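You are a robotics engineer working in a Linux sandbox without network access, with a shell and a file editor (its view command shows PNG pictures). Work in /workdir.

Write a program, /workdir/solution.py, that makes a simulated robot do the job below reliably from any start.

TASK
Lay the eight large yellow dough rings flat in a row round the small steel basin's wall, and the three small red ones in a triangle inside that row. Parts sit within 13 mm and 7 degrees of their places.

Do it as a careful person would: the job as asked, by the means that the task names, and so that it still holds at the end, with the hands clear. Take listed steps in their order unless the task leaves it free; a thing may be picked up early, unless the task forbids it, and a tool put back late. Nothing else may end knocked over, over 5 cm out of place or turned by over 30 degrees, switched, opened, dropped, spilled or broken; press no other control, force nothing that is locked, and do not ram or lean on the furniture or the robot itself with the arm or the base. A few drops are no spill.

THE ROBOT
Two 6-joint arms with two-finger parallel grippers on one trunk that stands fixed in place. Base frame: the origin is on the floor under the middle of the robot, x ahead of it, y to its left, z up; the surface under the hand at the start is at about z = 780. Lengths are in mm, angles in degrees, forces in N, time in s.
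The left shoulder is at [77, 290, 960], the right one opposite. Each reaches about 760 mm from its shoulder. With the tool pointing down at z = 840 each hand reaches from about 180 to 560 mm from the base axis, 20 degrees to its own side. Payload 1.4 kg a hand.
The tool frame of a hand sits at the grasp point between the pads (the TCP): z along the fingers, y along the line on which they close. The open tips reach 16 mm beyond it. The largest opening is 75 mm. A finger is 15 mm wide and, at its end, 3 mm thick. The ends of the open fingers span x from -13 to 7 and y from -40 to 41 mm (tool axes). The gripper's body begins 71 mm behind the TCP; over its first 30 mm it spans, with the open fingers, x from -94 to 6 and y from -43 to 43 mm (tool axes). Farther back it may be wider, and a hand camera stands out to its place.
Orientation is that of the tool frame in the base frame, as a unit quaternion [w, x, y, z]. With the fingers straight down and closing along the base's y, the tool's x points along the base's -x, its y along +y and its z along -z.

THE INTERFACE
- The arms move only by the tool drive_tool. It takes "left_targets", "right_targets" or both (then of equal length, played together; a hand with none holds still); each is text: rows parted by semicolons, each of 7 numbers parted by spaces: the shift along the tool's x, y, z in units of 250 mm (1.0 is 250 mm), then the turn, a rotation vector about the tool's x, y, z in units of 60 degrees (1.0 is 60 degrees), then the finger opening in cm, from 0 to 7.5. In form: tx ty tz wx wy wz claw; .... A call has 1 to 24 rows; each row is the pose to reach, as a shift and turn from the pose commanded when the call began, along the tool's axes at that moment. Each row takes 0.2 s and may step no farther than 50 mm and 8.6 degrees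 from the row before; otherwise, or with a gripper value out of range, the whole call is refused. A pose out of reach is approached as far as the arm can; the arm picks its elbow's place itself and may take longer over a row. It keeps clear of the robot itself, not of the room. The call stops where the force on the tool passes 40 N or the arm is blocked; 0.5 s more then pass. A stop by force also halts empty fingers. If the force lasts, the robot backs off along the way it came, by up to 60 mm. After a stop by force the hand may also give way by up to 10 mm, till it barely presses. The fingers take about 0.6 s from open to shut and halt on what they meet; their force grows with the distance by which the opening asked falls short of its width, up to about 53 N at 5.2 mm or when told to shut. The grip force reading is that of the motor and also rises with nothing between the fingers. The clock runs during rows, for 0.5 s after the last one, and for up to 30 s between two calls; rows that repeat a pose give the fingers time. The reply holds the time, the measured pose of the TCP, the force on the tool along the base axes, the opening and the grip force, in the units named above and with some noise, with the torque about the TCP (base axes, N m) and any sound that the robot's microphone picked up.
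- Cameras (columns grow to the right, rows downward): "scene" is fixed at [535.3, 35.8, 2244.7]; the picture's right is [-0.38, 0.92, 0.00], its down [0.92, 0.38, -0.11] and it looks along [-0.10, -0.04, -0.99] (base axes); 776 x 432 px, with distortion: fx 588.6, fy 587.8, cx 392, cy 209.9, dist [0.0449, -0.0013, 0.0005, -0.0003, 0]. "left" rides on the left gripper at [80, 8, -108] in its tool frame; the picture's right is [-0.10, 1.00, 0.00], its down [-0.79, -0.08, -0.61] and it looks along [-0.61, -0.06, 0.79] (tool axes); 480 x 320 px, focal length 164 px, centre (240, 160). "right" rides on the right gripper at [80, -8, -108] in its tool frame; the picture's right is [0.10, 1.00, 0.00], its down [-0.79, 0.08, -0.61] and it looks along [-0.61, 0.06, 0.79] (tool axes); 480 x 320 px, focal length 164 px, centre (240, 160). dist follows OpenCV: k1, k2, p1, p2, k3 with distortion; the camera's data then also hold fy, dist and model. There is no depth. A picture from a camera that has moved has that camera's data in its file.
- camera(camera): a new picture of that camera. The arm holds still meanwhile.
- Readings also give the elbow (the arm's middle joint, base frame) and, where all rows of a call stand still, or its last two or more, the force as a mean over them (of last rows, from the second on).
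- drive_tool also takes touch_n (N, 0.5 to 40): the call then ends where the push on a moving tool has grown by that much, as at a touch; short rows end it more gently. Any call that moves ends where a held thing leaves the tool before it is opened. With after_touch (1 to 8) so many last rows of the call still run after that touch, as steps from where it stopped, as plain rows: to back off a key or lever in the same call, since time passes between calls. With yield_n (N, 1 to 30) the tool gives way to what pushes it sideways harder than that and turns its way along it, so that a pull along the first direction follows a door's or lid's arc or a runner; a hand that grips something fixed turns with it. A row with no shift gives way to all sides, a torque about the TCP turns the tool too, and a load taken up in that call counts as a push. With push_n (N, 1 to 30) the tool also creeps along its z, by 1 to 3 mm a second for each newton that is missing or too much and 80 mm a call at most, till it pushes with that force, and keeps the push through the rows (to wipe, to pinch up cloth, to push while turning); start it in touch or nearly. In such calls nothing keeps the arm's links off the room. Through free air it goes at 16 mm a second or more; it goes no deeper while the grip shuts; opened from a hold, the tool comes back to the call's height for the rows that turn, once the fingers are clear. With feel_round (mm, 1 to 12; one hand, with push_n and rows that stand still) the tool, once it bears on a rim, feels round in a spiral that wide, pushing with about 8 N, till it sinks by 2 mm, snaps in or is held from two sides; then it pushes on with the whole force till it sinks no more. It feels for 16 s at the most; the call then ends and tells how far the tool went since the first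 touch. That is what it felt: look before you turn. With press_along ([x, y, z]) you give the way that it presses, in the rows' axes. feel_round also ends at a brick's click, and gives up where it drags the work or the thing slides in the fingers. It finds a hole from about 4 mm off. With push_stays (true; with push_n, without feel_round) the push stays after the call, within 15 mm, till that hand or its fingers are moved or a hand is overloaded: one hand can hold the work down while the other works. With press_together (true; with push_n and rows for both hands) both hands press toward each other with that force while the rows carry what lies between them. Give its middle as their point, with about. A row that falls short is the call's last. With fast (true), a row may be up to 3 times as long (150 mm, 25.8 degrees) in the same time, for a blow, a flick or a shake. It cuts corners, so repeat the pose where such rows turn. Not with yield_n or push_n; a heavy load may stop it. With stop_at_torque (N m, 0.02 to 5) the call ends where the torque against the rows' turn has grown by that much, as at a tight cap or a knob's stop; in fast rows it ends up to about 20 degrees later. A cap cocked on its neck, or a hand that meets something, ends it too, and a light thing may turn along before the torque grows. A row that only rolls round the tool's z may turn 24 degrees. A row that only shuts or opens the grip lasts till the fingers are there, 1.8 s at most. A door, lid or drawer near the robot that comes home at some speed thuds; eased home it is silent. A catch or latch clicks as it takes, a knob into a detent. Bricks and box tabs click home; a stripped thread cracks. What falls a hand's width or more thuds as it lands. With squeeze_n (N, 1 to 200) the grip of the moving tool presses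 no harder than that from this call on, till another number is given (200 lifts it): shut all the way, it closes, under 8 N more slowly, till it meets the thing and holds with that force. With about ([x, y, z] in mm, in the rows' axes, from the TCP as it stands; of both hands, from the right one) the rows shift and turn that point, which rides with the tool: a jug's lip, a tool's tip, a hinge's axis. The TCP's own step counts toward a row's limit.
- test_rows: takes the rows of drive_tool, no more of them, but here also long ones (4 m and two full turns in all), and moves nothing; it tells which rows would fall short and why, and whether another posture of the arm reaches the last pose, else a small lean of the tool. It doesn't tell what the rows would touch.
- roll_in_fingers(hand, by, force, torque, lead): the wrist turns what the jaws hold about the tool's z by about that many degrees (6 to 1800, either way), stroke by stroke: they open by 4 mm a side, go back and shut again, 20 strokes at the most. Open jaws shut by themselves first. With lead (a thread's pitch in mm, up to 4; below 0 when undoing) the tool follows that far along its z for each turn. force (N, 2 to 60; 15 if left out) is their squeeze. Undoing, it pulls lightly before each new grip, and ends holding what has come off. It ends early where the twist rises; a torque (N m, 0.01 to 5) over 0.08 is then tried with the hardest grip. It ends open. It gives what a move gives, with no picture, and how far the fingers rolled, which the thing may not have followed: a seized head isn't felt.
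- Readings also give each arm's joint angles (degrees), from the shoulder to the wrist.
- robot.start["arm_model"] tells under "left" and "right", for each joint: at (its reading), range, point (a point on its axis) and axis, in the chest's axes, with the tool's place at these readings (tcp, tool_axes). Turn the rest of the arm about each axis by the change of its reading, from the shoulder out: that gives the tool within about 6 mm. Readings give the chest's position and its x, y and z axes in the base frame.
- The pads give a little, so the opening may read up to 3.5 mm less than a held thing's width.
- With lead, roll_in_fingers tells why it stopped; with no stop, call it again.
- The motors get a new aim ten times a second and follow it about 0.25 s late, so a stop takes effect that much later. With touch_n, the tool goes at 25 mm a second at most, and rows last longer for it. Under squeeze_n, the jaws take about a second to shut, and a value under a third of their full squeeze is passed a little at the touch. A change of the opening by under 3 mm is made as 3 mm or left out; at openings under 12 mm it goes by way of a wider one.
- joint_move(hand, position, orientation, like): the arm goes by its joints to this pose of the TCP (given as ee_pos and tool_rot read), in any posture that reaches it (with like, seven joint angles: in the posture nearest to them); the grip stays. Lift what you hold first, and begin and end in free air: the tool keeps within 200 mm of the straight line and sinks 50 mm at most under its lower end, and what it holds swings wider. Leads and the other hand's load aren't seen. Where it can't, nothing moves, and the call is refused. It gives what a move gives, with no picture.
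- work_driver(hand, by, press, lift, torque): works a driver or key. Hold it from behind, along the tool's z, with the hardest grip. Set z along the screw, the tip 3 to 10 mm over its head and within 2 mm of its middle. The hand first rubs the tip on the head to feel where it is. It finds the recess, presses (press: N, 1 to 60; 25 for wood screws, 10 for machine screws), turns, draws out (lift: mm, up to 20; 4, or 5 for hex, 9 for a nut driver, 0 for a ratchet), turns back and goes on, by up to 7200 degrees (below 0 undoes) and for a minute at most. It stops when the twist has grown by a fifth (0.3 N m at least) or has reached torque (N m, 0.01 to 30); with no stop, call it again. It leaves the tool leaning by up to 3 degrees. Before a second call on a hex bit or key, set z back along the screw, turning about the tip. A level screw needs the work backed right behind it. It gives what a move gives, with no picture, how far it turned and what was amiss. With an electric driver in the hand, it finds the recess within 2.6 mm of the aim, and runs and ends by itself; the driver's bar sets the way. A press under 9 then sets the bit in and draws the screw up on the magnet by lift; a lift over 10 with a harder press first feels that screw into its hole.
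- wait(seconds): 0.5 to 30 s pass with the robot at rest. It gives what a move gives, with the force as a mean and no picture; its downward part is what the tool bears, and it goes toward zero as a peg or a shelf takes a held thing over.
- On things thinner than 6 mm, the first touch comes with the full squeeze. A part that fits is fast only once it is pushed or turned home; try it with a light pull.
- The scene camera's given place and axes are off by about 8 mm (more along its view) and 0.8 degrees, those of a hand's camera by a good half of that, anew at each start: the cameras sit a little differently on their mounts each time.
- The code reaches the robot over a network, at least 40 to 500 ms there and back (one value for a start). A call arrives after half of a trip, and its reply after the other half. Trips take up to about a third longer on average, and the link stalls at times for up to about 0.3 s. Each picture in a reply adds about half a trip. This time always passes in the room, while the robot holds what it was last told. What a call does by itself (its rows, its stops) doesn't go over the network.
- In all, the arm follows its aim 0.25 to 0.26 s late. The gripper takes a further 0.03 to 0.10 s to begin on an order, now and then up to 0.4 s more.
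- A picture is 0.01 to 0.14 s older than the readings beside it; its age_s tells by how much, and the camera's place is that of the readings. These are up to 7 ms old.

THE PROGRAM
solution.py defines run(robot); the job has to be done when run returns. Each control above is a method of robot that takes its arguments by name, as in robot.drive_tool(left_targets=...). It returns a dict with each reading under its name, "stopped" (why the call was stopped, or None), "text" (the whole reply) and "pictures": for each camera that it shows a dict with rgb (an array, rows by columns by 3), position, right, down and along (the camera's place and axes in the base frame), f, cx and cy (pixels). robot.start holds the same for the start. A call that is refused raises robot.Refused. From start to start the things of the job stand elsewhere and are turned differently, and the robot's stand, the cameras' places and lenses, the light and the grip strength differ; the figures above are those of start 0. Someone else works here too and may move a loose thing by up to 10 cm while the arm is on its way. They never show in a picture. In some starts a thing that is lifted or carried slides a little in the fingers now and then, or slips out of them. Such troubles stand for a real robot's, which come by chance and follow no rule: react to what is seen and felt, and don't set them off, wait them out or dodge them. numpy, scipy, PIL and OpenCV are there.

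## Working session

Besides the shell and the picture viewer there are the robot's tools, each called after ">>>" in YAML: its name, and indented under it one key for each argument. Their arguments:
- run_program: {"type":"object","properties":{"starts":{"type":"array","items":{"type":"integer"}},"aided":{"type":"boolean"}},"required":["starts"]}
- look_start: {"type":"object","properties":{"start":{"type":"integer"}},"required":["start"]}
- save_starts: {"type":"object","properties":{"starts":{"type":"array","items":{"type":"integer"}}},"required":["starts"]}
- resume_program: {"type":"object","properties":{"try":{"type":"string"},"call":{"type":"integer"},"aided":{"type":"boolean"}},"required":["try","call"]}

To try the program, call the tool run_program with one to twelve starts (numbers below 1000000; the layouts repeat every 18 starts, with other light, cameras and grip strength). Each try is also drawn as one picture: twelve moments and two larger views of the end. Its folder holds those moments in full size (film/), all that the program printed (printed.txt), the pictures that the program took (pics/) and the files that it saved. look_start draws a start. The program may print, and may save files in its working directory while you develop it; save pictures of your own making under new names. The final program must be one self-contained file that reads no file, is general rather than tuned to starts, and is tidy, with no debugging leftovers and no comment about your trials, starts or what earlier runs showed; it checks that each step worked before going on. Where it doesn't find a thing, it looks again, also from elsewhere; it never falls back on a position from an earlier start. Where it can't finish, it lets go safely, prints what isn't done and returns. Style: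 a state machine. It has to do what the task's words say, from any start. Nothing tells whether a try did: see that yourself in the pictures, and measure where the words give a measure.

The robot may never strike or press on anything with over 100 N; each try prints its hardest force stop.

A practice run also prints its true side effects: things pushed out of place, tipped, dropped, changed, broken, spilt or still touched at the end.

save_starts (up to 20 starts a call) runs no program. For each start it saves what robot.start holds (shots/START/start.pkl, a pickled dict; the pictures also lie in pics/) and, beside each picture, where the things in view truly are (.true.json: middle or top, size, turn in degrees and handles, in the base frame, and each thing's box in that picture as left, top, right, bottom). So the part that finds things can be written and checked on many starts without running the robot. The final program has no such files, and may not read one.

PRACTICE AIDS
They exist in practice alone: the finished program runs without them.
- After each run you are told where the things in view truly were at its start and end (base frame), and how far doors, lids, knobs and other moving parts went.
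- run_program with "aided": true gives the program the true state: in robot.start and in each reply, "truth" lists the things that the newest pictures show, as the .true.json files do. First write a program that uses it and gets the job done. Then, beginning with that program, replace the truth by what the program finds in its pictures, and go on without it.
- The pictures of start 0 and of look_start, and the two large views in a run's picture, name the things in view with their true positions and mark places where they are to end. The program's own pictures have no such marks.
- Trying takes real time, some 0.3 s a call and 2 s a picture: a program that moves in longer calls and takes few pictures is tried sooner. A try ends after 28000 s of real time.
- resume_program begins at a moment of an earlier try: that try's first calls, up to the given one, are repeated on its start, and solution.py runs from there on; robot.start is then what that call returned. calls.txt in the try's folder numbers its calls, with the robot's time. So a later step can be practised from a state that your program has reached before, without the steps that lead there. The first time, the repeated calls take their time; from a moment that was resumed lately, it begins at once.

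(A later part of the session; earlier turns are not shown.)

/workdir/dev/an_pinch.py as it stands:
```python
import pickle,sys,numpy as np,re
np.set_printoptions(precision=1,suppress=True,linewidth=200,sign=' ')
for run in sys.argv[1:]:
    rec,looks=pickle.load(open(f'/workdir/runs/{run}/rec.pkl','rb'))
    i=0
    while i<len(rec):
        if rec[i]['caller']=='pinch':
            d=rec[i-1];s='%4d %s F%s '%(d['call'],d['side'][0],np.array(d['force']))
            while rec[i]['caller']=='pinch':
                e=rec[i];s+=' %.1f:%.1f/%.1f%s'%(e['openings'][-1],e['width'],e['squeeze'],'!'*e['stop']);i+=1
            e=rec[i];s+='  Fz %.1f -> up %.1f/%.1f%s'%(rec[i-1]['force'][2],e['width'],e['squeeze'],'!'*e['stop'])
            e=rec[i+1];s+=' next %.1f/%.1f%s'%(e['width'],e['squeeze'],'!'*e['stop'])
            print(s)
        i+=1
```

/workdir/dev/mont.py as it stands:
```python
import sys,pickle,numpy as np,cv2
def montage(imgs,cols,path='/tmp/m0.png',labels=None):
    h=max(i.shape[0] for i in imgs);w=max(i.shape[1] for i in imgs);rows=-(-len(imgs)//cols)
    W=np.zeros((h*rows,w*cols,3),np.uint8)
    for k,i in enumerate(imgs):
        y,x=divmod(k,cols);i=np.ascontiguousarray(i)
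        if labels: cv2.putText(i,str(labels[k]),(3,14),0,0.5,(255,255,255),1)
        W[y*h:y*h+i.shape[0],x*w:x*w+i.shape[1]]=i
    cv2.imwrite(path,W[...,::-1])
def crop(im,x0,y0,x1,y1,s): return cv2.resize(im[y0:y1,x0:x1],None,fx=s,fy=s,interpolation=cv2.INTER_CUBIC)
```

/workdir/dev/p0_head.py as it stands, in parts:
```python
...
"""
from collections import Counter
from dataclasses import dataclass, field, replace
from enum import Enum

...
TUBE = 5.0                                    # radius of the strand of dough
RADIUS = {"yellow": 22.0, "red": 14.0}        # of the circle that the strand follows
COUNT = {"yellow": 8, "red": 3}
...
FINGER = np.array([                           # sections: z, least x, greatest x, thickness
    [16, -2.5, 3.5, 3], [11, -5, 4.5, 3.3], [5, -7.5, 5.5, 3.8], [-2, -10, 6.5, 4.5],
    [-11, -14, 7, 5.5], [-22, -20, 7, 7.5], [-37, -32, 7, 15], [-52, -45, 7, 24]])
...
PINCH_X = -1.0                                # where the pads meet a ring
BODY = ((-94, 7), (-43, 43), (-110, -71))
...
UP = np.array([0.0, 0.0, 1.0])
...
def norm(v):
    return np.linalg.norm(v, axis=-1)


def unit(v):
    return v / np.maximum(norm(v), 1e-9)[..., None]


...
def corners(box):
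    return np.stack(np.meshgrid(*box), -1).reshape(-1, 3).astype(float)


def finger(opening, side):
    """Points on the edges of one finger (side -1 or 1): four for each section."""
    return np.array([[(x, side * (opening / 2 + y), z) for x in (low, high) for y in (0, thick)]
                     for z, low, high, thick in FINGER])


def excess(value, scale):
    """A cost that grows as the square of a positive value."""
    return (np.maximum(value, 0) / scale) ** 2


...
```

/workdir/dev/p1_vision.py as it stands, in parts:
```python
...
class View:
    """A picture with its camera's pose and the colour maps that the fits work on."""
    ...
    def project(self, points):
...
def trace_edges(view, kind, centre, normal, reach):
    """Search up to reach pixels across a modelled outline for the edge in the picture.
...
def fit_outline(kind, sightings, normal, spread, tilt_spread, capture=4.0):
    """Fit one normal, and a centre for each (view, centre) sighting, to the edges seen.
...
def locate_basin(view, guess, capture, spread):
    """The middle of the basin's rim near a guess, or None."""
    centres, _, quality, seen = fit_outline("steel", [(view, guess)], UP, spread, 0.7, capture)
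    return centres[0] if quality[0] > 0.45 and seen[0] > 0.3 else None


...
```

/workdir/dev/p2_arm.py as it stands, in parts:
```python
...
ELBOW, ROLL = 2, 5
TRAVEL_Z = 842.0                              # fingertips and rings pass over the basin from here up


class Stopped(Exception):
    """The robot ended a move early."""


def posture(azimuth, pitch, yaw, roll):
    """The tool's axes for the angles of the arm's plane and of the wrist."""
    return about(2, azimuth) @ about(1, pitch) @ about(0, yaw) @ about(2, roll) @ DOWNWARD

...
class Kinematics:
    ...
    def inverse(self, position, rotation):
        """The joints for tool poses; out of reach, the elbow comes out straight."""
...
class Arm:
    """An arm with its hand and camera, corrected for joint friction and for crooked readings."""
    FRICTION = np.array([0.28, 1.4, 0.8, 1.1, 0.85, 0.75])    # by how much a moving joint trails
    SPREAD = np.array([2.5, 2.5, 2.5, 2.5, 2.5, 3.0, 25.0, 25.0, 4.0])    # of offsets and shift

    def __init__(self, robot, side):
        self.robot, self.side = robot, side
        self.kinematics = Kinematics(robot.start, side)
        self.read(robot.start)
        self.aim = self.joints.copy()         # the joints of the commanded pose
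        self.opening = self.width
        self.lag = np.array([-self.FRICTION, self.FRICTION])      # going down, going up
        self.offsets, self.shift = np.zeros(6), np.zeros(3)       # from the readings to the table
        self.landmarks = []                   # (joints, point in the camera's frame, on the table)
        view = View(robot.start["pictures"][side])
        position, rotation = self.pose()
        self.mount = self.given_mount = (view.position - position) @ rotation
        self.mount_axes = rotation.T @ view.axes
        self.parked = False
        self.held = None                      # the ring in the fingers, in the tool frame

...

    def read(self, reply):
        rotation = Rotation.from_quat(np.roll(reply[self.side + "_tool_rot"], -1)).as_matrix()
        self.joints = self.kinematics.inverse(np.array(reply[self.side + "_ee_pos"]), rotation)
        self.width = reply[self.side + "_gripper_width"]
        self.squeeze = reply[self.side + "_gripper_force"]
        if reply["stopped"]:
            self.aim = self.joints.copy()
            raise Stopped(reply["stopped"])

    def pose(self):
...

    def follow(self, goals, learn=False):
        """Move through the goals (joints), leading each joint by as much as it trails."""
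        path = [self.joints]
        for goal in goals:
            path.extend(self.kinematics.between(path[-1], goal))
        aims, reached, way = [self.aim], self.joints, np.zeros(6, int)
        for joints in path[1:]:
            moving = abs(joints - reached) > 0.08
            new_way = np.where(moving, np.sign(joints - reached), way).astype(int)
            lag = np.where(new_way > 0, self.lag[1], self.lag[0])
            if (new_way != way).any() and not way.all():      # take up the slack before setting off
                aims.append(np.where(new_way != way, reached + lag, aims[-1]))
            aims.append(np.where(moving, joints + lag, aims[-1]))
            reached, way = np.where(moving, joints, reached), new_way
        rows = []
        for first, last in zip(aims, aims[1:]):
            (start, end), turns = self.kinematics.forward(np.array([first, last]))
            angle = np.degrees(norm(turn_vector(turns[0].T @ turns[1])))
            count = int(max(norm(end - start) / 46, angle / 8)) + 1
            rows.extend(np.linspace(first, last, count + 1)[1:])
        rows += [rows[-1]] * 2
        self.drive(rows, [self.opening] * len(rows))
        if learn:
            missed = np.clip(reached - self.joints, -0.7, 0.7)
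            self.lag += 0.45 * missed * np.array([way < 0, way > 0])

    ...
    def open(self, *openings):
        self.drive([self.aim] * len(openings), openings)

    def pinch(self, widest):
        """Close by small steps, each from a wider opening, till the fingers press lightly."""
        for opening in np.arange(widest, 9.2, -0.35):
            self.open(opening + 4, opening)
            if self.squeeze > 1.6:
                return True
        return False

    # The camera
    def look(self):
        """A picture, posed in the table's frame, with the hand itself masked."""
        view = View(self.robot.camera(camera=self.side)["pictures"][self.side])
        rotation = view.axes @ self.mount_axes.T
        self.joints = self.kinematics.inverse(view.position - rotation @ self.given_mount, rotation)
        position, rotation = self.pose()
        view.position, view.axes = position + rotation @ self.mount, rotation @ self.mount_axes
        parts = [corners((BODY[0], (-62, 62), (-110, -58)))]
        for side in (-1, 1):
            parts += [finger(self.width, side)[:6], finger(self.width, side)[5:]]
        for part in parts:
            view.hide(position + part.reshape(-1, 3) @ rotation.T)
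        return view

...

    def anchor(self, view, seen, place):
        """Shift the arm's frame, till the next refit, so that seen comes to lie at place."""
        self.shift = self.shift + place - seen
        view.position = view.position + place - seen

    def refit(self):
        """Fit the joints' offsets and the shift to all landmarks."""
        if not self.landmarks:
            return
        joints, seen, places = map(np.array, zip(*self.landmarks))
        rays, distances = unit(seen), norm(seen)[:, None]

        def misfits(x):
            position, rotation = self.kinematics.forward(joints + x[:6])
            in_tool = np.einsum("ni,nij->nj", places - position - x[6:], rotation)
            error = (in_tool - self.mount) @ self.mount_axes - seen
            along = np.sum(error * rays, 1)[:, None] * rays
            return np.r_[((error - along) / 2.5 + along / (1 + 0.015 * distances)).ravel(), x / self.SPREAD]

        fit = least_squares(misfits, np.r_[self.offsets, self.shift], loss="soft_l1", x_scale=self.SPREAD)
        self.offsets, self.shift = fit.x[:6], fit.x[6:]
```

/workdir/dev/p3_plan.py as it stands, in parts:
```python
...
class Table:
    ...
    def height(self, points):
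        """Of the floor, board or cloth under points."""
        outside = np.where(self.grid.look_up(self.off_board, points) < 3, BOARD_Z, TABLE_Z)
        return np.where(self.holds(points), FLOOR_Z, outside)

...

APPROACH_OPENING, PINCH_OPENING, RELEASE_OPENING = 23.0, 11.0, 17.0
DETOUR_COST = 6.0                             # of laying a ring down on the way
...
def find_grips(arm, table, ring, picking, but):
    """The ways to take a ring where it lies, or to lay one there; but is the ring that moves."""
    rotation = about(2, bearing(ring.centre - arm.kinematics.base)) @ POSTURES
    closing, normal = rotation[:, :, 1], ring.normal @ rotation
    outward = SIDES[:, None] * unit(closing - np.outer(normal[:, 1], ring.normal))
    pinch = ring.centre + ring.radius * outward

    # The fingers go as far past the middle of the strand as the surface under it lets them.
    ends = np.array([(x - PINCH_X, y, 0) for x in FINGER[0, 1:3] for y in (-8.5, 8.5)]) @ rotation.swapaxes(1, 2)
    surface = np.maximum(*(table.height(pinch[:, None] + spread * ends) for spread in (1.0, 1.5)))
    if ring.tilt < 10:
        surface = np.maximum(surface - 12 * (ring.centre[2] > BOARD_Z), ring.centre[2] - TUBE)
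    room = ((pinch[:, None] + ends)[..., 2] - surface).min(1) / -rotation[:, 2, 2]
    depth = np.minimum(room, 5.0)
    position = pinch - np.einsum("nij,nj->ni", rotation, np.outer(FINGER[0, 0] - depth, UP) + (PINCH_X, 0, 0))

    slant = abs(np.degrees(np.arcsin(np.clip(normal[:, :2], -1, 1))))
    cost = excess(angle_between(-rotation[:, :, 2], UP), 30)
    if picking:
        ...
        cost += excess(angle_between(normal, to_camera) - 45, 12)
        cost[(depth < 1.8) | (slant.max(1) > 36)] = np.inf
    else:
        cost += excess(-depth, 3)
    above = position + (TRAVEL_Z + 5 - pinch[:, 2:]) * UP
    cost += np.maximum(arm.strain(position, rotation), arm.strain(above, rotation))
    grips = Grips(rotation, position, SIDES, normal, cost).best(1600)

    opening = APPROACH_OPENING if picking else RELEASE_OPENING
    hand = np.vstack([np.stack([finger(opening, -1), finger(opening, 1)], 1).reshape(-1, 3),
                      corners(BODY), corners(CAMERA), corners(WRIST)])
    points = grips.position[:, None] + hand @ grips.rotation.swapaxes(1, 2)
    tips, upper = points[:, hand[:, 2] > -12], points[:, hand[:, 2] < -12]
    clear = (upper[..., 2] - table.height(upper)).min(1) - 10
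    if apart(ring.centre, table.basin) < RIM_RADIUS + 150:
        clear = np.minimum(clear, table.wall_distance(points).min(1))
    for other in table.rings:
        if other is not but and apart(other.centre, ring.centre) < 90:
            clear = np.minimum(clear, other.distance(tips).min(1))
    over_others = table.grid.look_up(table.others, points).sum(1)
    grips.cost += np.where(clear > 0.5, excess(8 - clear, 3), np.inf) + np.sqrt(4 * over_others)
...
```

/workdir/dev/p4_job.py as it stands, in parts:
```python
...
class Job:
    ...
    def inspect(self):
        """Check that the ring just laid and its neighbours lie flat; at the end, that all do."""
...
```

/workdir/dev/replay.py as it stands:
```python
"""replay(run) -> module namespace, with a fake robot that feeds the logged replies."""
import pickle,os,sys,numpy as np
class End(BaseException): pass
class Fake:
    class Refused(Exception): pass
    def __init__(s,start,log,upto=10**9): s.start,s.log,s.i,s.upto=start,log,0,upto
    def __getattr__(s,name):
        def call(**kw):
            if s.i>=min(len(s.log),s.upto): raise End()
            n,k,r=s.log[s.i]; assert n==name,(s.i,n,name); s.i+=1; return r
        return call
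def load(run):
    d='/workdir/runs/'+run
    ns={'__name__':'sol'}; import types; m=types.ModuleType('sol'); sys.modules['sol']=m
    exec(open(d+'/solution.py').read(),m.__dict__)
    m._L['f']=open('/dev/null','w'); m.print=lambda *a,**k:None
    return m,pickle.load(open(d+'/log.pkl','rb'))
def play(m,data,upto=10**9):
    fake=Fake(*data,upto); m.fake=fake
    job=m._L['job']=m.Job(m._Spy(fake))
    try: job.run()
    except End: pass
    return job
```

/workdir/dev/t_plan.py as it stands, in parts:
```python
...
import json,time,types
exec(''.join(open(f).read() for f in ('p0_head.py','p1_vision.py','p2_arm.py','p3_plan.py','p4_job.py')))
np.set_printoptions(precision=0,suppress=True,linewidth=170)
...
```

```bash
cd /workdir/dev; export OMP_NUM_THREADS=1; python an_pinch.py 009_start5 009_start8 2>&1 | cut -c1-250 | head -80
```

```text
  63 r F[-1.3 -0.3  3.4]  11.6:12.1/2.7  Fz 6.1 -> up 11.8/1.0 next 11.8/1.8
 108 l F[-0.8  1.2  4.4]  11.6:12.0/2.5  Fz 3.5 -> up 11.7/1.3! next 11.7/1.0
 140 l F[-0.5 -0.8  6.6]  11.6:12.0/2.2  Fz 5.5 -> up 11.8/1.0 next 11.8/1.2
 166 l F[-1.8  0.6  8.1]  11.6:10.1/9.9  Fz 7.9 -> up 12.7/0.0 next 16.8/0.0
 182 l F[ 0.3  1.5  4.9]  11.6:10.5/10.4  Fz 1.7 -> up 12.7/0.1 next 16.8/0.0
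 199 l F[-0.6  1.5  4.9]  11.6:10.5/10.1  Fz 1.8 -> up 12.7/0.0 next 16.8/0.1
 217 l F[-1.8  1.6  7. ]  11.6:10.7/8.4  Fz 7.2 -> up 10.0/5.6 next 9.9/5.5
 240 l F[-1.   0.4  4.4]  11.6:10.5/10.0  Fz 2.2 -> up 12.7/0.1 next 16.8/0.1
 258 l F[-2.5  0.2  4.5]  11.6:11.4/0.0 11.2:11.4/0.2 10.9:10.7/0.4 10.6:10.8/0.1 10.2:10.1/1.5!  Fz 0.5 -> up 17.0/0.0 next 17.0/0.1
 276 l F[ 0.5  1.   4.5]  11.6:10.3/7.8  Fz 3.1 -> up 9.9/5.5 next 12.7/0.1
 307 l F[-0.9  1.   6.6]  11.6:10.1/5.9!  Fz 2.1 -> up 17.0/0.1 next 17.0/0.1
 320 l F[ 0.2  1.1  6.4]  11.6:10.9/12.5  Fz 6.0 -> up 12.7/0.0 next 16.8/0.1
 335 l F[-0.5  0.6  5.3]  11.6:10.1/5.4!  Fz 1.0 -> up 17.2/0.1 next 17.2/0.0
 348 l F[ 0.3  0.8  4.7]  11.6:10.3/7.0  Fz 4.7 -> up 9.9/4.8 next 9.9/5.0
 372 l F[ 0.5  1.9  5.6]  11.6:10.0/41.6  Fz 9.2 -> up 11.6/0.0 next 16.6/0.0
 448 l F[ 0.8  0.   8.2]  11.6:12.2/2.5  Fz 8.9 -> up 12.0/2.1 next 12.0/1.2
 626 l F[-8.4  4.   3.8]  11.6:12.0/0.2 11.2:11.2/0.8 10.9:11.2/1.0 10.6:10.7/2.4  Fz 0.2 -> up 10.5/2.0! next 10.5/1.6
 670 l F[-1.   0.4  8.4]  11.6:12.0/2.2  Fz 7.0 -> up 11.8/0.8 next 11.7/0.5!
 687 l F[-1.1  1.4  7.1]  11.6:10.4/10.6  Fz 6.6 -> up 12.7/0.0 next 16.8/0.1
 703 l F[-0.9  1.4  6.1]  11.6:10.5/9.9  Fz 6.4 -> up 12.7/0.0 next 16.8/0.0
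 719 l F[-0.9  1.7  4.6]  11.6:10.3/8.6  Fz 7.1 -> up 12.7/0.0 next 12.7/0.0
 737 l F[ 0.6  1.2  4.9]  11.6:10.7/11.0  Fz 5.7 -> up 12.7/0.0 next 16.8/0.1
 753 l F[-1.6  0.8  4.7]  11.6:10.7/10.0  Fz 3.0 -> up 12.7/0.0 next 16.8/0.1
 769 l F[-0.9  2.2  5.5]  11.6:10.7/9.3  Fz 3.6 -> up 12.7/0.1 next 16.8/0.0
 785 l F[-1.3  1.2  4.5]  11.6:10.7/11.1  Fz 3.8 -> up 12.7/0.0 next 12.7/0.1
  62 r F[-1.   0.1  1.2]  11.6:10.3/8.4  Fz 2.4 -> up 12.8/0.1 next 16.8/0.0
  77 r F[-0.1 -0.4  2.5]  11.6:10.0/8.5  Fz 2.1 -> up 12.6/0.1 next 16.6/0.1
  92 r F[ 0.2 -0.3  1.3]  11.6:11.7/0.4 11.2:11.7/0.0 10.9:11.1/1.9  Fz 1.3 -> up 10.9/1.1! next 16.9/0.0
 108 r F[ 0.4  0.4  1.5]  11.6:12.0/0.0 11.2:10.9/0.1 10.9:11.1/0.7 10.6:10.3/0.3 10.2:10.3/0.0 9.9:9.6/3.0  Fz 1.1 -> up 9.4/2.9 next 9.4/2.1
 166 r F[-5.1 -2.2  3. ]  11.6:11.8/1.8  Fz 1.1 -> up 11.5/1.3! next 11.5/1.4
 205 l F[ 0.7 -0.6  2.2]  11.6:11.5/0.6 11.2:11.7/1.7  Fz 3.5 -> up 11.5/1.1 next 11.5/0.5
 236 r F[ 0.2  0.5  5.2]  11.6:11.8/1.6 11.2:11.5/0.7 10.9:10.7/1.3 10.6:11.1/2.0!  Fz 2.7 -> up 17.1/0.0 next 17.1/0.0
 272 l F[-3.   1.2  1.6]  11.6:11.7/1.0 11.2:11.7/0.5 10.9:10.9/1.8  Fz 0.9 -> up 10.9/1.2! next 16.9/0.0
 352 l F[ 0.2  0.6  1. ]  11.6:11.8/0.4!  Fz 2.2 -> up 16.8/0.0 next 16.8/0.0
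 413 r F[-1.6 -5.3  0.7]  11.6:10.8/7.2  Fz 0.5 -> up 10.3/4.7 next 10.3/4.2
 441 l F[ 0.4  0.1  5.6]  11.6:10.3/8.9  Fz 3.4 -> up 12.8/0.1 next 16.8/0.1
 456 l F[ 0.6  1.8  4.5]  11.6:11.8/0.8 11.2:11.1/1.2 10.9:11.2/0.8 10.6:10.9/1.9  Fz 2.6 -> up 10.8/1.3 next 10.8/1.5
 522 l F[-2.7 -0.7  5.4]  11.6:10.5/9.1  Fz 2.9 -> up 12.8/0.1 next 16.8/0.0
 585 l F[ 0.4 -0.9  5.3]  11.6:11.8/0.1 11.2:10.9/0.0 10.9:11.1/0.3 10.6:10.5/1.9  Fz 1.5 -> up 10.0/0.0 next 17.1/0.0
 902 l F[ 0.1 -0.2  3.6]  11.6:11.8/3.3  Fz 4.7 -> up 11.5/2.0! next 11.5/1.6
 925 l F[ 0.  -0.8  4.7]  11.6:11.7/1.7  Fz 2.7 -> up 11.5/0.8 next 11.5/0.4
```

```bash
cd /workdir; cat > solution.py <<'EOF'
import numpy as np
def run(robot):
    def op(*w):
        t = "; ".join("0 0 0 0 0 0 %.4f" % (x / 10) for x in w)
        r = robot.drive_tool(left_targets=t, right_targets=t)
        return r
    def s(r): return "%.1f/%.1f" % (r["left_gripper_width"], r["right_gripper_width"])
    for name, via in (("direct", None), ("via7", 7.0), ("via9", 9.0)):
        for x0 in (12.4, 11.6):
            op(23, 23)
            t0 = op(x0); out = ["%.1f:%s" % (x0, s(t0))]
            x = x0
            for k in range(5):
                x -= 0.35
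                r = op(x) if via is None else op(x + via, x)
                out.append("%.2f:%s" % (x, s(r)))
            out.append("dt %.2f" % ((r["clock"] - t0["clock"]) / 5))
            out.append("hold " + s(op(x, x, x)))
            out.append("rel " + s(op(x + 6.5)))
            print(name, *out)
    for x0 in (13.0, 12.6, 12.0, 11.6, 11.2, 10.5):
        out = []
        for k in range(2):
            op(23)
            out.append(s(op(x0)))
        print("first", x0, *out, "hold", s(op(x0, x0)))
EOF
```

```text
(no output)
```

>>> run_program:
  starts: [5,8]
  aided: true

```text
start 5: the program ran to its end; ended at 113 s after 84 calls; force stops 0; side effects: none; picture: runs/010_start5/film.png
truly, at the start (base frame, mm): small steel basin middle [455.0, -65.0, 799.0], turned -87.0 degrees; large yellow dough ring middle [394.0, 383.0, 797.0], turned -168.0 degrees; large yellow dough ring middle [394.0, 299.0, 797.0], turned -133.0 degrees; large yellow dough ring middle [402.0, 215.0, 797.0], turned -160.0 degrees; large yellow dough ring middle [391.0, 114.0, 797.0], turned 30.0 degrees; large yellow dough ring middle [477.0, 389.0, 797.0], turned 94.0 degrees; large yellow dough ring middle [485.0, 302.0, 797.0], turned -162.0 degrees; large yellow dough ring middle [489.0, 215.0, 797.0], turned -10.0 degrees; large yellow dough ring middle [517.0, 127.0, 797.0], turned 8.0 degrees; small red dough ring middle [421.0, -356.0, 797.0], turned 94.0 degrees; small red dough ring middle [410.0, -463.0, 797.0], turned -58.0 degrees; small red dough ring middle [352.0, -506.0, 797.0], turned -42.0 degrees; narrow pastry board middle [426.0, -409.0, 786.0], turned -114.0 degrees; wide pastry board middle [441.0, 257.0, 786.0], turned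 -87.0 degrees
truly, at the end (base frame, mm): small steel basin middle [455.0, -65.0, 799.0], turned -87.0 degrees; large yellow dough ring middle [394.0, 383.0, 797.0], turned -168.0 degrees; large yellow dough ring middle [394.0, 299.0, 797.0], turned -133.0 degrees; large yellow dough ring middle [402.0, 215.0, 797.0], turned -160.0 degrees; large yellow dough ring middle [391.0, 114.0, 797.0], turned 30.0 degrees; large yellow dough ring middle [477.0, 389.0, 797.0], turned 94.0 degrees; large yellow dough ring middle [485.0, 302.0, 797.0], turned -162.0 degrees; large yellow dough ring middle [489.0, 215.0, 797.0], turned -10.0 degrees; large yellow dough ring middle [517.0, 127.0, 797.0], turned 8.0 degrees; small red dough ring middle [421.0, -356.0, 797.0], turned 94.0 degrees; small red dough ring middle [410.0, -463.0, 797.0], turned -58.0 degrees; small red dough ring middle [352.0, -506.0, 797.0], turned -42.0 degrees; narrow pastry board middle [426.0, -409.0, 786.0], turned -114.0 degrees; wide pastry board middle [441.0, 257.0, 786.0], turned -87.0 degrees
direct 12.4:12.5/12.3 12.05:12.5/12.3 11.70:12.5/12.3 11.35:11.2/11.4 11.00:11.2/11.4 10.65:11.2/11.4 dt 1.14 hold 11.2/11.4 rel 17.2/17.4
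direct 11.6:11.2/11.4 11.25:11.2/11.4 10.90:11.2/11.4 10.55:11.2/11.4 10.20:10.1/10.1 9.85:10.1/10.1 dt 1.14 hold 10.1/10.1 rel 16.2/16.1
via7 12.4:12.2/12.1 12.05:12.2/12.1 11.70:11.2/12.1 11.35:11.2/11.1 11.00:11.2/11.1 10.65:10.1/11.1 dt 1.60 hold 10.1/11.1 rel 17.2/17.2
via7 11.6:11.2/12.1 11.25:11.3/11.1 10.90:11.3/11.1 10.55:10.3/10.1 10.20:10.3/10.1 9.85:10.3/10.1 dt 1.58 hold 10.3/10.1 rel 16.2/16.1
via9 12.4:12.3/12.1 12.05:12.3/12.1 11.70:11.3/12.1 11.35:11.3/11.1 11.00:11.3/11.1 10.65:10.3/11.1 dt 1.68 hold 10.3/11.1 rel 17.3/17.2
via9 11.6:11.3/12.1 11.25:11.3/11.1 10.90:11.3/11.1 10.55:11.1/10.8 10.20:10.0/9.6 9.85:10.0/9.4 dt 1.64 hold 10.0/9.4 rel 16.0/16.2
first 13.0 13.0/13.3 13.0/13.3 hold 13.0/13.3
first 12.6 13.0/12.3 13.0/12.3 hold 13.0/12.3
first 12.0 12.0/12.3 12.0/12.3 hold 12.0/12.3
first 11.6 12.0/11.3 12.0/11.3 hold 12.0/11.3
first 11.2 11.1/11.3 11.1/11.3 hold 11.1/11.3
first 10.5 10.0/10.3 10.0/10.3 hold 10.0/10.3

start 8: the program ran to its end; ended at 109 s after 84 calls; force stops 0; side effects: none; picture: runs/010_start8/film.png
truly, at the start (base frame, mm): small steel basin middle [565.0, -131.0, 799.0], turned -88.0 degrees; large yellow dough ring middle [387.0, 348.0, 797.0], turned 178.0 degrees; large yellow dough ring middle [397.0, 245.0, 797.0], turned 164.0 degrees; large yellow dough ring middle [417.0, 147.0, 797.0], turned -65.0 degrees; large yellow dough ring middle [407.0, 54.0, 797.0], turned 14.0 degrees; large yellow dough ring middle [548.0, 350.0, 796.0], turned -90.0 degrees; large yellow dough ring middle [545.0, 251.0, 797.0], turned 0.0 degrees; large yellow dough ring middle [552.0, 140.0, 797.0], turned 14.0 degrees; large yellow dough ring middle [520.0, 43.0, 797.0], turned -74.0 degrees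; small red dough ring middle [407.0, -335.0, 797.0], turned 137.0 degrees; small red dough ring middle [451.0, -397.0, 797.0], turned 81.0 degrees; small red dough ring middle [467.0, -552.0, 794.0], turned 120.0 degrees; bottle cap middle [510.0, 592.0, 1028.0], turned -90.0 degrees; green water bottle middle [510.0, 592.0, 907.0], turned -90.0 degrees; wide pastry board middle [470.0, 199.0, 786.0], turned -87.0 degrees; narrow pastry board middle [450.0, -427.0, 786.0], turned -83.0 degrees
truly, at the end (base frame, mm): small steel basin middle [565.0, -131.0, 799.0], turned -88.0 degrees; large yellow dough ring middle [387.0, 348.0, 797.0], turned 178.0 degrees; large yellow dough ring middle [397.0, 245.0, 797.0], turned 164.0 degrees; large yellow dough ring middle [417.0, 147.0, 797.0], turned -65.0 degrees; large yellow dough ring middle [407.0, 54.0, 797.0], turned 14.0 degrees; large yellow dough ring middle [548.0, 350.0, 796.0], turned -90.0 degrees; large yellow dough ring middle [545.0, 251.0, 797.0], turned 0.0 degrees; large yellow dough ring middle [552.0, 140.0, 797.0], turned 14.0 degrees; large yellow dough ring middle [520.0, 43.0, 797.0], turned -74.0 degrees; small red dough ring middle [407.0, -335.0, 797.0], turned 137.0 degrees; small red dough ring middle [451.0, -397.0, 797.0], turned 81.0 degrees; small red dough ring middle [467.0, -552.0, 794.0], turned 120.0 degrees; bottle cap middle [510.0, 592.0, 1028.0], turned -90.0 degrees; green water bottle middle [510.0, 592.0, 907.0], turned -90.0 degrees; wide pastry board middle [470.0, 199.0, 786.0], turned -87.0 degrees; narrow pastry board middle [450.0, -427.0, 786.0], turned -83.0 degrees
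direct 12.4:12.4/12.2 12.05:12.4/12.2 11.70:12.4/12.2 11.35:11.4/11.2 11.00:11.4/11.2 10.65:11.4/11.2 dt 1.10 hold 11.4/11.2 rel 17.4/17.2
direct 11.6:11.4/11.2 11.25:11.4/11.2 10.90:11.4/11.2 10.55:11.4/11.2 10.20:10.0/10.2 9.85:10.0/10.2 dt 1.06 hold 10.0/10.2 rel 16.1/16.2
via7 12.4:12.0/12.2 12.05:12.0/12.2 11.70:12.0/12.2 11.35:10.9/11.2 11.00:10.9/11.2 10.65:10.9/10.2 dt 1.56 hold 10.9/10.2 rel 16.9/17.2
via7 11.6:12.0/11.2 11.25:10.9/11.2 10.90:10.9/11.2 10.55:10.9/10.2 10.20:10.0/10.2 9.85:10.0/10.2 dt 1.58 hold 10.0/10.2 rel 16.1/16.2
via9 12.4:12.0/12.2 12.05:12.0/12.2 11.70:12.0/12.2 11.35:10.9/11.2 11.00:10.9/11.2 10.65:10.9/10.2 dt 1.58 hold 10.9/10.2 rel 16.9/17.2
via9 11.6:12.0/11.2 11.25:10.9/11.2 10.90:10.9/11.2 10.55:10.9/10.2 10.20:10.7/9.9 9.85:9.2/9.8 dt 1.58 hold 9.2/9.8 rel 16.2/16.6
first 13.0 13.2/12.8 13.2/12.8 hold 13.2/12.8
first 12.6 12.2/12.8 12.2/12.8 hold 12.2/12.8
first 12.0 12.2/11.7 12.2/11.7 hold 12.2/11.7
first 11.6 11.2/11.7 11.2/11.7 hold 11.2/11.7
first 11.2 11.2/10.7 11.2/10.7 hold 11.2/10.7
first 10.5 10.2/10.7 10.2/10.7 hold 10.2/10.7
```

```bash
cd /workdir/dev; export OMP_NUM_THREADS=1; cat v_hand.py | head -40; cat > t_rim.py <<'EOF'
import sys,pickle,numpy as np,cv2
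import replay
run=sys.argv[1]
m,data=replay.load(run)
rec=[]
orig=m.locate_basin
def spy(view,guess,capture,spread):
    c,_,q,s=m.fit_outline("steel",[(view,guess)],m.UP,spread,0.7,capture)
    import inspect
    caller=inspect.stack()[1].function
    if caller in('line_up','inspect'):
        print(m.fake.i,caller,np.round(c[0]-guess,1),'q %.2f seen %.2f'%(q[0],s[0]),flush=True)
        rec.append((m.fake.i,caller,dict(vars(view)),guess,c[0],q[0],s[0]))
    return orig(view,guess,capture,spread)
m.locate_basin=spy
replay.play(m,data,int(sys.argv[2]))
pickle.dump(rec,open('/tmp/rim_%s.pkl'%run,'wb'))
EOF
(timeout 550 python t_rim.py 009_start8 480 > /tmp/r8.txt 2>&1 &  timeout 550 python t_rim.py 009_start5 480 > /tmp/r5.txt 2>&1; wait); cat /tmp/r8.txt /tmp/r5.txt
```

```text
from mont import *
exec(''.join(open(f).read() for f in ('p0_head.py','p1_vision.py')))
run=sys.argv[1];calls=list(map(int,sys.argv[2:]))
st,log=pickle.load(open(f'/workdir/runs/{run}/log.pkl','rb'));rec,looks=pickle.load(open(f'/workdir/runs/{run}/rec.pkl','rb'))
ims=[];lab=[]
for c in calls:
    L=min(looks,key=lambda L:abs(L['call']-c));pic=log[L['call']][2]['pictures'][L['side']]
    v=View(pic);v.position=L['mount'];v.axes=L['mount_axes']
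    x0,y0,x1,y1,s=190,140,300,250,4
    im=crop(pic['rgb'],x0,y0,x1,y1,s).copy()
    im=(255*(im/255.)**0.7).astype(np.uint8)
    for side in (-1,1):
        for p in v.project(finger(L['width'],side)[:4].reshape(-1,3)):
            cv2.circle(im,tuple(np.int32(np.round((p+0.5-(x0,y0))*s-0.5))),1,(0,255,255),-1)
    ims.append(im);lab.append('%d %s w%.1f'%(L['call'],L['caller'],L['width']))
montage(ims,3,labels=lab)
119 line_up [-1.1 -0.2  0.1] q 0.00 seen 0.52
212 line_up [ 0.5 -0.9  0.5] q 0.96 seen 0.19
420 line_up [-2.5 -2.5  5. ] q 0.78 seen 0.28
465 line_up [ 2.3 -0.2  0.9] q 0.90 seen 0.19
69 line_up [-1.9 -2.4  3.6] q 0.90 seen 0.61
147 line_up [-1.8  2.6  4.2] q 0.89 seen 0.48
149 line_up [ 0.1 -0.4 -0.8] q 0.96 seen 0.38
155 inspect [0.1 0.4 1.9] q 0.91 seen 0.64
223 line_up [-0.8  1.9  0.8] q 0.82 seen 0.42
225 line_up [ 1.7  2.2 -0.8] q 0.93 seen 0.33
230 inspect [-0.4 -1.1  2.2] q 0.86 seen 0.49
354 line_up [-0.8 -0.6  1.5] q 0.79 seen 0.53
356 line_up [0.4 0.7 0.2] q 0.86 seen 0.53
363 inspect [1.7 2.5 2. ] q 0.81 seen 0.59
455 line_up [-2.9  0.4  1.1] q 0.94 seen 0.63
457 line_up [ 0.9 -0.7  0.2] q 0.91 seen 0.53
462 inspect [-0.4  0.6  1.7] q 0.95 seen 0.59
```

```bash
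cd /workdir/dev; export OMP_NUM_THREADS=1; cat mont.py; cat > v_rim.py <<'EOF'
from mont import *
exec(''.join(open(f).read() for f in ('p0_head.py','p1_vision.py')))
ims=[];lab=[]
for run,calls in (('009_start8',(119,212,420,465)),('009_start5',(147,225))):
  for i,caller,vv,guess,c,q,s in pickle.load(open('/tmp/rim_%s.pkl'%run,'rb')):
    if i not in calls: continue
    v=View.__new__(View);v.__dict__.update(vv)
    im=v.rgb.copy(); im[np.isnan(v.maps['steel'])]*=0.6; im=im.astype(np.uint8).copy()
    pts,off,sl,found,vis=trace_edges(v,'steel',c,UP,2.0)
    for p,f,w in list(zip(v.project(pts),found,vis))[:120]:
        cv2.circle(im,tuple(np.int32(np.round(p))),1,(0,255,0) if f else (255,0,0) if w else (0,0,255),-1)
    ims.append(im);lab.append('%d q%.2f s%.2f'%(i,q,s))
montage(ims,3,labels=lab)
EOF
python v_rim.py
```

```text
import sys,pickle,numpy as np,cv2
def montage(imgs,cols,path='/tmp/m0.png',labels=None):
    h=max(i.shape[0] for i in imgs);w=max(i.shape[1] for i in imgs);rows=-(-len(imgs)//cols)
    W=np.zeros((h*rows,w*cols,3),np.uint8)
    for k,i in enumerate(imgs):
        y,x=divmod(k,cols);i=np.ascontiguousarray(i)
        if labels: cv2.putText(i,str(labels[k]),(3,14),0,0.5,(255,255,255),1)
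        W[y*h:y*h+i.shape[0],x*w:x*w+i.shape[1]]=i
    cv2.imwrite(path,W[...,::-1])
def crop(im,x0,y0,x1,y1,s): return cv2.resize(im[y0:y1,x0:x1],None,fx=s,fy=s,interpolation=cv2.INTER_CUBIC)
```

View /tmp/m0.png

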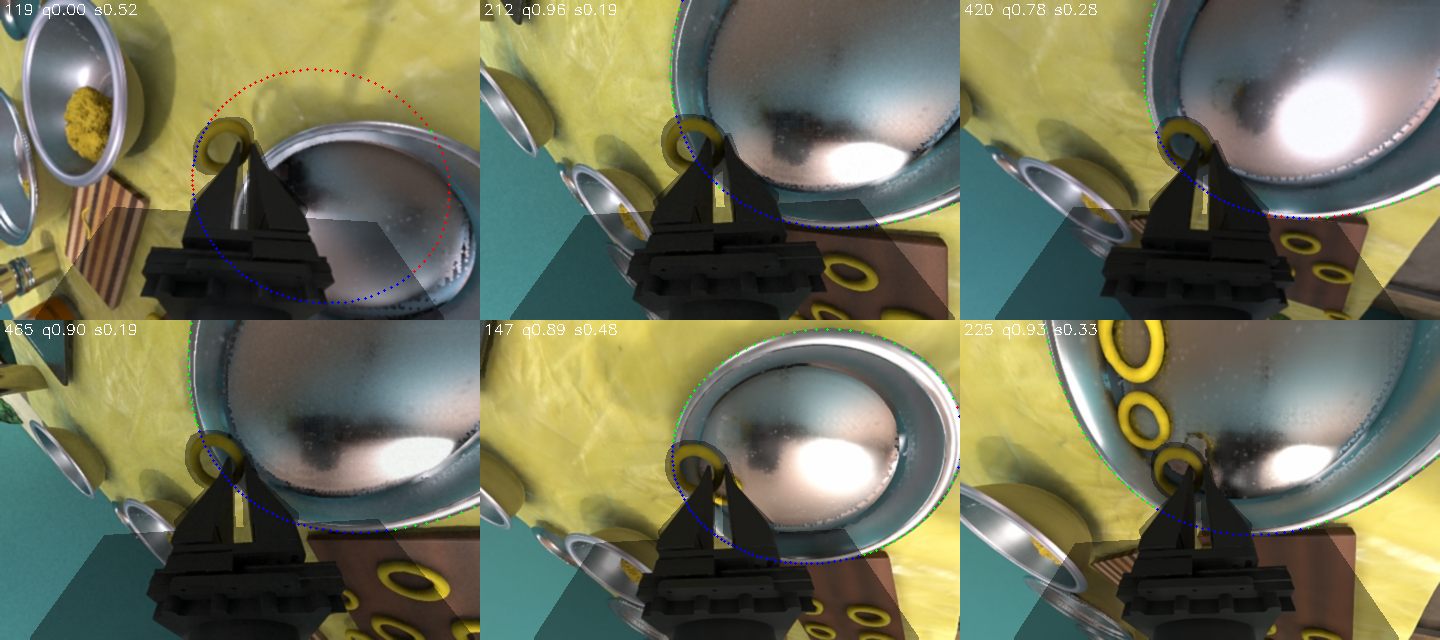

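View /workdir/start0/pics/000_scene.png

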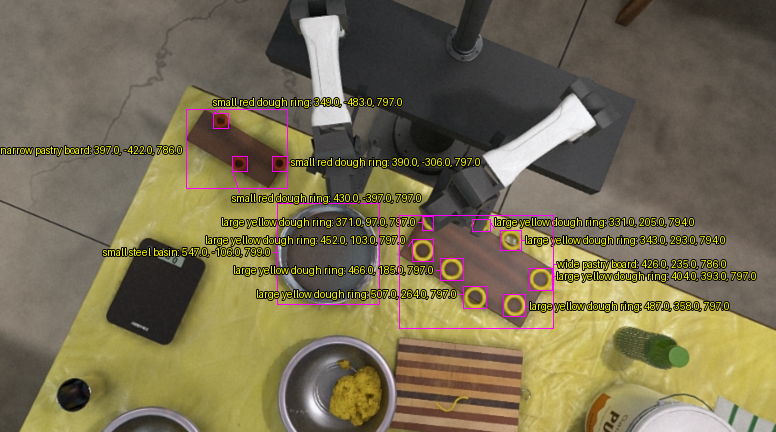

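```bash
cd /workdir; ls; ls start0/pics shots/0 shots/0/pics; python -c "
import json,glob
for f in glob.glob('shots/0/pics/*scene*.true.json'):
    d=json.load(open(f)); print(json.dumps(d)[:1500])
"
```

```text
__pycache__
dev
pics
runs
shots
solution.py
start0
shots/0:
pics
start.pkl

shots/0/pics:
000_left.json
000_left.png
000_left.true.json
000_right.json
000_right.png
000_right.true.json
000_scene.json
000_scene.png
000_scene.true.json

start0/pics:
000_left.json
000_left.png
000_right.json
000_right.png
000_scene.json
000_scene.png
{"time_s": 0.0, "things": [{"name": "small steel basin", "centre": [547.0, -106.0, 799.0], "size": [243.0, 243.0, 38.0], "yaw": -87.0, "tilt": 0, "foot_top_z": [780.0, 817.0], "box": [277, 203, 379, 304]}, {"name": "large yellow dough ring", "centre": [404.0, 393.0, 797.0], "size": [54.0, 54.0, 10.0], "yaw": 47.0, "tilt": 0, "foot_top_z": [792.0, 802.0], "box": [529, 268, 552, 290]}, {"name": "large yellow dough ring", "centre": [343.0, 293.0, 794.0], "size": [54.0, 54.0, 10.0], "yaw": 155.0, "tilt": 24, "foot_top_z": [776.0, 812.0], "box": [500, 230, 521, 250]}, {"name": "large yellow dough ring", "centre": [331.0, 205.0, 794.0], "size": [54.0, 54.0, 10.0], "yaw": 128.0, "tilt": 24, "foot_top_z": [774.0, 814.0], "box": [472, 219, 490, 231]}, {"name": "large yellow dough ring", "centre": [371.0, 97.0, 797.0], "size": [54.0, 54.0, 10.0], "yaw": 178.0, "tilt": 0, "foot_top_z": [792.0, 802.0], "box": [422, 216, 433, 230]}, {"name": "large yellow dough ring", "centre": [487.0, 358.0, 797.0], "size": [54.0, 54.0, 10.0], "yaw": 84.0, "tilt": 0, "foot_top_z": [792.0, 802.0], "box": [503, 294, 525, 316]}, {"name": "large yellow dough ring", "centre": [507.0, 264.0, 797.0], "size": [54.0, 54.0, 10.0], "yaw": -55.0, "tilt": 0, "foot_top_z": [792.0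, 802.0], "box": [463, 286, 486, 308]}, {"name": "large yellow dough ring", "centre": [466.0, 185.0, 797.0], "size": [54.0, 54.0, 10.0], "yaw": -21.0, "tilt": 0, "foot_top_z": [792.0, 802.0], "box": [440, 258, 463, 280]}, {"name": "large yello
```

```bash
cd /workdir/dev; mkdir -p old; cp p*.py old/; python - <<'EOF'
import re
def sub(f,a,b,n=1):
    s=open(f).read(); assert s.count(a)>=1,(f,a); assert n!=1 or s.count(a)==1,(f,a,s.count(a)); open(f,'w').write(s.replace(a,b))
sub('p0_head.py','RADIUS = {"yellow": 22.0, "red": 14.0} ','RADIUS = {"yellow": 21.7, "red": 13.7} ')
sub('p0_head.py','''def excess(value, scale):''','''def shrink(vector, by):
    """What is left of a vector beyond a dead zone."""
    return unit(vector) * max(norm(vector) - by, 0)


def excess(value, scale):''')

sub('p1_vision.py','quality[0] > 0.45 and seen[0] > 0.3 else None','quality[0] > 0.45 and quality[0] * seen[0] > 0.1 else None')

f='p2_arm.py'
sub(f,'''    FRICTION = np.array([0.28, 1.4, 0.8, 1.1, 0.85, 0.75])    # by how much a moving joint trails
''','''    FRICTION = np.array([0.38, 1.45, 0.85, 1.1, 0.85, 0.75])  # by how much a moving motor trails its aim
    PLAY = np.array([0.2, 0.06, 0.04, 0.08, 0.1, 0.05])       # and its link trails the motor
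''')
sub(f,'''        self.read(robot.start)
        self.aim = self.joints.copy()         # the joints of the commanded pose
        self.opening = self.width
        self.lag = np.array([-self.FRICTION, self.FRICTION])      # going down, going up
''','''        self.aim = self.motors(robot.start)   # the joints of the commanded pose
        self.read(robot.start)
        self.opening = self.width
        self.lag = np.outer([-1, 1], self.FRICTION + self.PLAY)   # going down, going up
''')
sub(f,'''    def read(self, reply):
        rotation = Rotation.from_quat(np.roll(reply[self.side + "_tool_rot"], -1)).as_matrix()
        self.joints = self.kinematics.inverse(np.array(reply[self.side + "_ee_pos"]), rotation)
        self.width = reply[self.side + "_gripper_width"]
        self.squeeze = reply[self.side + "_gripper_force"]
        if reply["stopped"]:
            self.aim = self.joints.copy()
            raise Stopped(reply["stopped"])
''','''    def motors(self, reply):
        rotation = Rotation.from_quat(np.roll(reply[self.side + "_tool_rot"], -1)).as_matrix()
        return self.kinematics.inverse(np.array(reply[self.side + "_ee_pos"]), rotation)

    def settle(self, motors):
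        self.joints = motors - self.PLAY * np.clip((self.aim - motors) / 0.15, -1, 1)

    def read(self, reply):
        motors = self.motors(reply)
        self.settle(motors)
        self.width = reply[self.side + "_gripper_width"]
        self.squeeze = reply[self.side + "_gripper_force"]
        if reply["stopped"]:
            self.aim = motors
            raise (Slipping if "left the tool" in reply["stopped"] else Stopped)(reply["stopped"])
''')
sub(f,'''    """The robot ended a move early."""
''','''    """The robot ended a move early."""


class Slipping(Stopped):
    """The robot took the held thing for lost; a light grip may set that off, too."""
''')
sub(f,'''    def follow(self, goals, learn=False):
        """Move through the goals (joints), leading each joint by as much as it trails."""
''','''    def follow(self, goals, learn=False):
        """Move through the goals (joints), and go on after a slip while the fingers feel the ring."""
        for _ in range(5):
            try:
                return self.lead(goals, learn)
            except Slipping:
                if self.held and self.squeeze < FELT:
                    raise
        raise Stopped("the ring keeps slipping")

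    def lead(self, goals, learn):
        """Lead each joint along the way by as much as it trails."""
''')
sub(f,'''TRAVEL_Z = 842.0                              # fingertips and rings pass over the basin from here up
''','''TRAVEL_Z = 842.0                              # fingertips and rings pass over the basin from here up
FELT, FIRM = 0.4, 2.6                         # N: the least squeeze that tells of a ring; enough to lift it
GRIP_STIFFNESS = 10.0                         # N for each mm that the opening asked falls short
''')
sub(f,'''        """Close by small steps, each from a wider opening, till the fingers press lightly."""
        for opening in np.arange(widest, 9.2, -0.35):
            self.open(opening + 4, opening)
            if self.squeeze > 1.6:
                return True
        return False
''','''        """Close step by step till the fingers press lightly; they make small steps only from wider open."""
        openings = [widest]
        while openings[-1] > 8.5:
            with suppress(Slipping):
                self.open(*openings)
            if self.squeeze > FIRM:
                return True
            closer = min(openings[-1] - 0.2, self.width - self.squeeze / GRIP_STIFFNESS - 0.7)
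            openings = [closer + 7.5, closer]
        return False
''')
sub(f,'''        self.joints = self.kinematics.inverse(view.position - rotation @ self.given_mount, rotation)
''','''        self.settle(self.kinematics.inverse(view.position - rotation @ self.given_mount, rotation))
''')
sub(f,'''        parts = [corners((BODY[0], (-62, 62), (-110, -58)))]
''','''        parts = [corners(((-30, 9), np.array([-1, 1]) * max(48, self.width / 2 + 28), (-100, -66)))]
''')
sub(f,'''    def anchor(self, view, seen, place):
        """Shift the arm's frame, till the next refit, so that seen comes to lie at place."""
        self.shift = self.shift + place - seen
        view.position = view.position + place - seen
''','''    def anchor(self, view, seen, place, trust):
        """Shift the arm's frame, till the next refit, so that seen comes to lie at place.

        How far off a thing is shows only in its size; of that, the part trust is believed.
        """
        ray = seen - view.position
        shift = place - seen - ray * (1 - trust) * (place - seen)[2] / ray[2]
        self.shift, view.position = self.shift + shift, view.position + shift
''')
sub(f,'''((error - along) / 2.5 + along / (1 + 0.015 * distances)).ravel(), x / self.SPREAD]''','''((error - along) / sideways + along / lengthways).ravel(), x / self.SPREAD]''')
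sub(f,'''        rays, distances = unit(seen), norm(seen)[:, None]
''','''        rays, distances = unit(seen), norm(seen)[:, None]
        sideways, lengthways = 1.5 + distances / 300, 1 + distances ** 2 / 10000
''')
sub('p0_head.py','from collections import Counter\n','from collections import Counter\nfrom contextlib import suppress\n')

f='p3_plan.py'
sub(f,'APPROACH_OPENING, PINCH_OPENING, RELEASE_OPENING = 23.0, 11.0, 17.0','APPROACH_OPENING, RELEASE_OPENING = 24.0, 17.5')
sub(f,'''    ends = np.array([(x - PINCH_X, y, 0) for x in FINGER[0, 1:3] for y in (-8.5, 8.5)]) @ rotation.swapaxes(1, 2)
    surface = np.maximum(*(table.height(pinch[:, None] + spread * ends) for spread in (1.0, 1.5)))
''','''    opening = APPROACH_OPENING if picking else RELEASE_OPENING
    ends = np.vstack([finger(opening, side)[0] for side in (-1, 1)]) - (PINCH_X, 0, FINGER[0, 0])
    ends = ends @ rotation.swapaxes(1, 2)
    surface = np.maximum(*(table.height(pinch[:, None] + spread * ends) for spread in (0.7, 1.2)))
''')
sub(f,'''    opening = APPROACH_OPENING if picking else RELEASE_OPENING
    hand =''','''    hand =''')
EOF
grep -n "PINCH_OPENING" p*.py; cat t_plan.py
```

```text
from mont import *
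import json,time,types
exec(''.join(open(f).read() for f in ('p0_head.py','p1_vision.py','p2_arm.py','p3_plan.py','p4_job.py')))
np.set_printoptions(precision=0,suppress=True,linewidth=170)
dbg=dbg_transfer=lambda *a:None
for s in map(int,sys.argv[1:]):
    st=pickle.load(open(f'/workdir/shots/{s}/start.pkl','rb'));T=json.load(open(f'/workdir/shots/{s}/pics/000_scene.true.json'))['things']
    st.setdefault('stopped',None)
    job=Job(types.SimpleNamespace(start=st))
    v=View(st['pictures']['scene']);b=find_basin(v,Grid(*WORKSPACE),(30,30,1.5));t=job.table=Table(v,at_height(b,RIM_Z))
    off=at_height(b-[x for x in T if 'basin' in x['name']][0]['centre'],0)
    for a in job.arms: a.shift=off.copy()
    for x in T:
        if 'dough ring' in x['name'] and apart(np.array([r.centre for r in t.rings]),np.array(x['centre'])+off).min()>25:
            t.rings.append(t.resting('red' if 'red' in x['name'] else 'yellow',np.array(x['centre'])+off))
    out=[];t0=time.time()
    for k in range(30):
        if job.decide() is not State.APPROACH: break
        tr=job.transfer;arm=tr.arm;tr.ring.tries+=1
        arm.held=tr.ring.in_tool(tr.grip.position,tr.grip.rotation);t.rings.remove(tr.ring)
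        R=plan_drop(arm,t,tr.grip.side,tr.place)
        sl=arm.held.carried(np.zeros(3),R).tilt if R is not None else -1
        final=apart(t.places(tr.ring.kind),tr.place).min()<1
        out.append('%s%s%.0f%s'%(arm.side[0].upper() if final else arm.side[0],'' if final else ('b' if t.holds(tr.place) else 'w'),tr.cost,'' if sl<12 and sl>=0 else '(s%d)'%sl))
        t.rings.append(Ring(tr.ring.kind,tr.place,tries=tr.ring.tries));arm.held=None
    vp=[viewpoint(a,t,t.basin,0) is not None for a in job.arms]
    print(s,b[:2]-off[:2],'placed',sum(map(t.is_placed,t.rings)),'%.0fs'%(time.time()-t0),vp,' '.join(out),flush=True)
```

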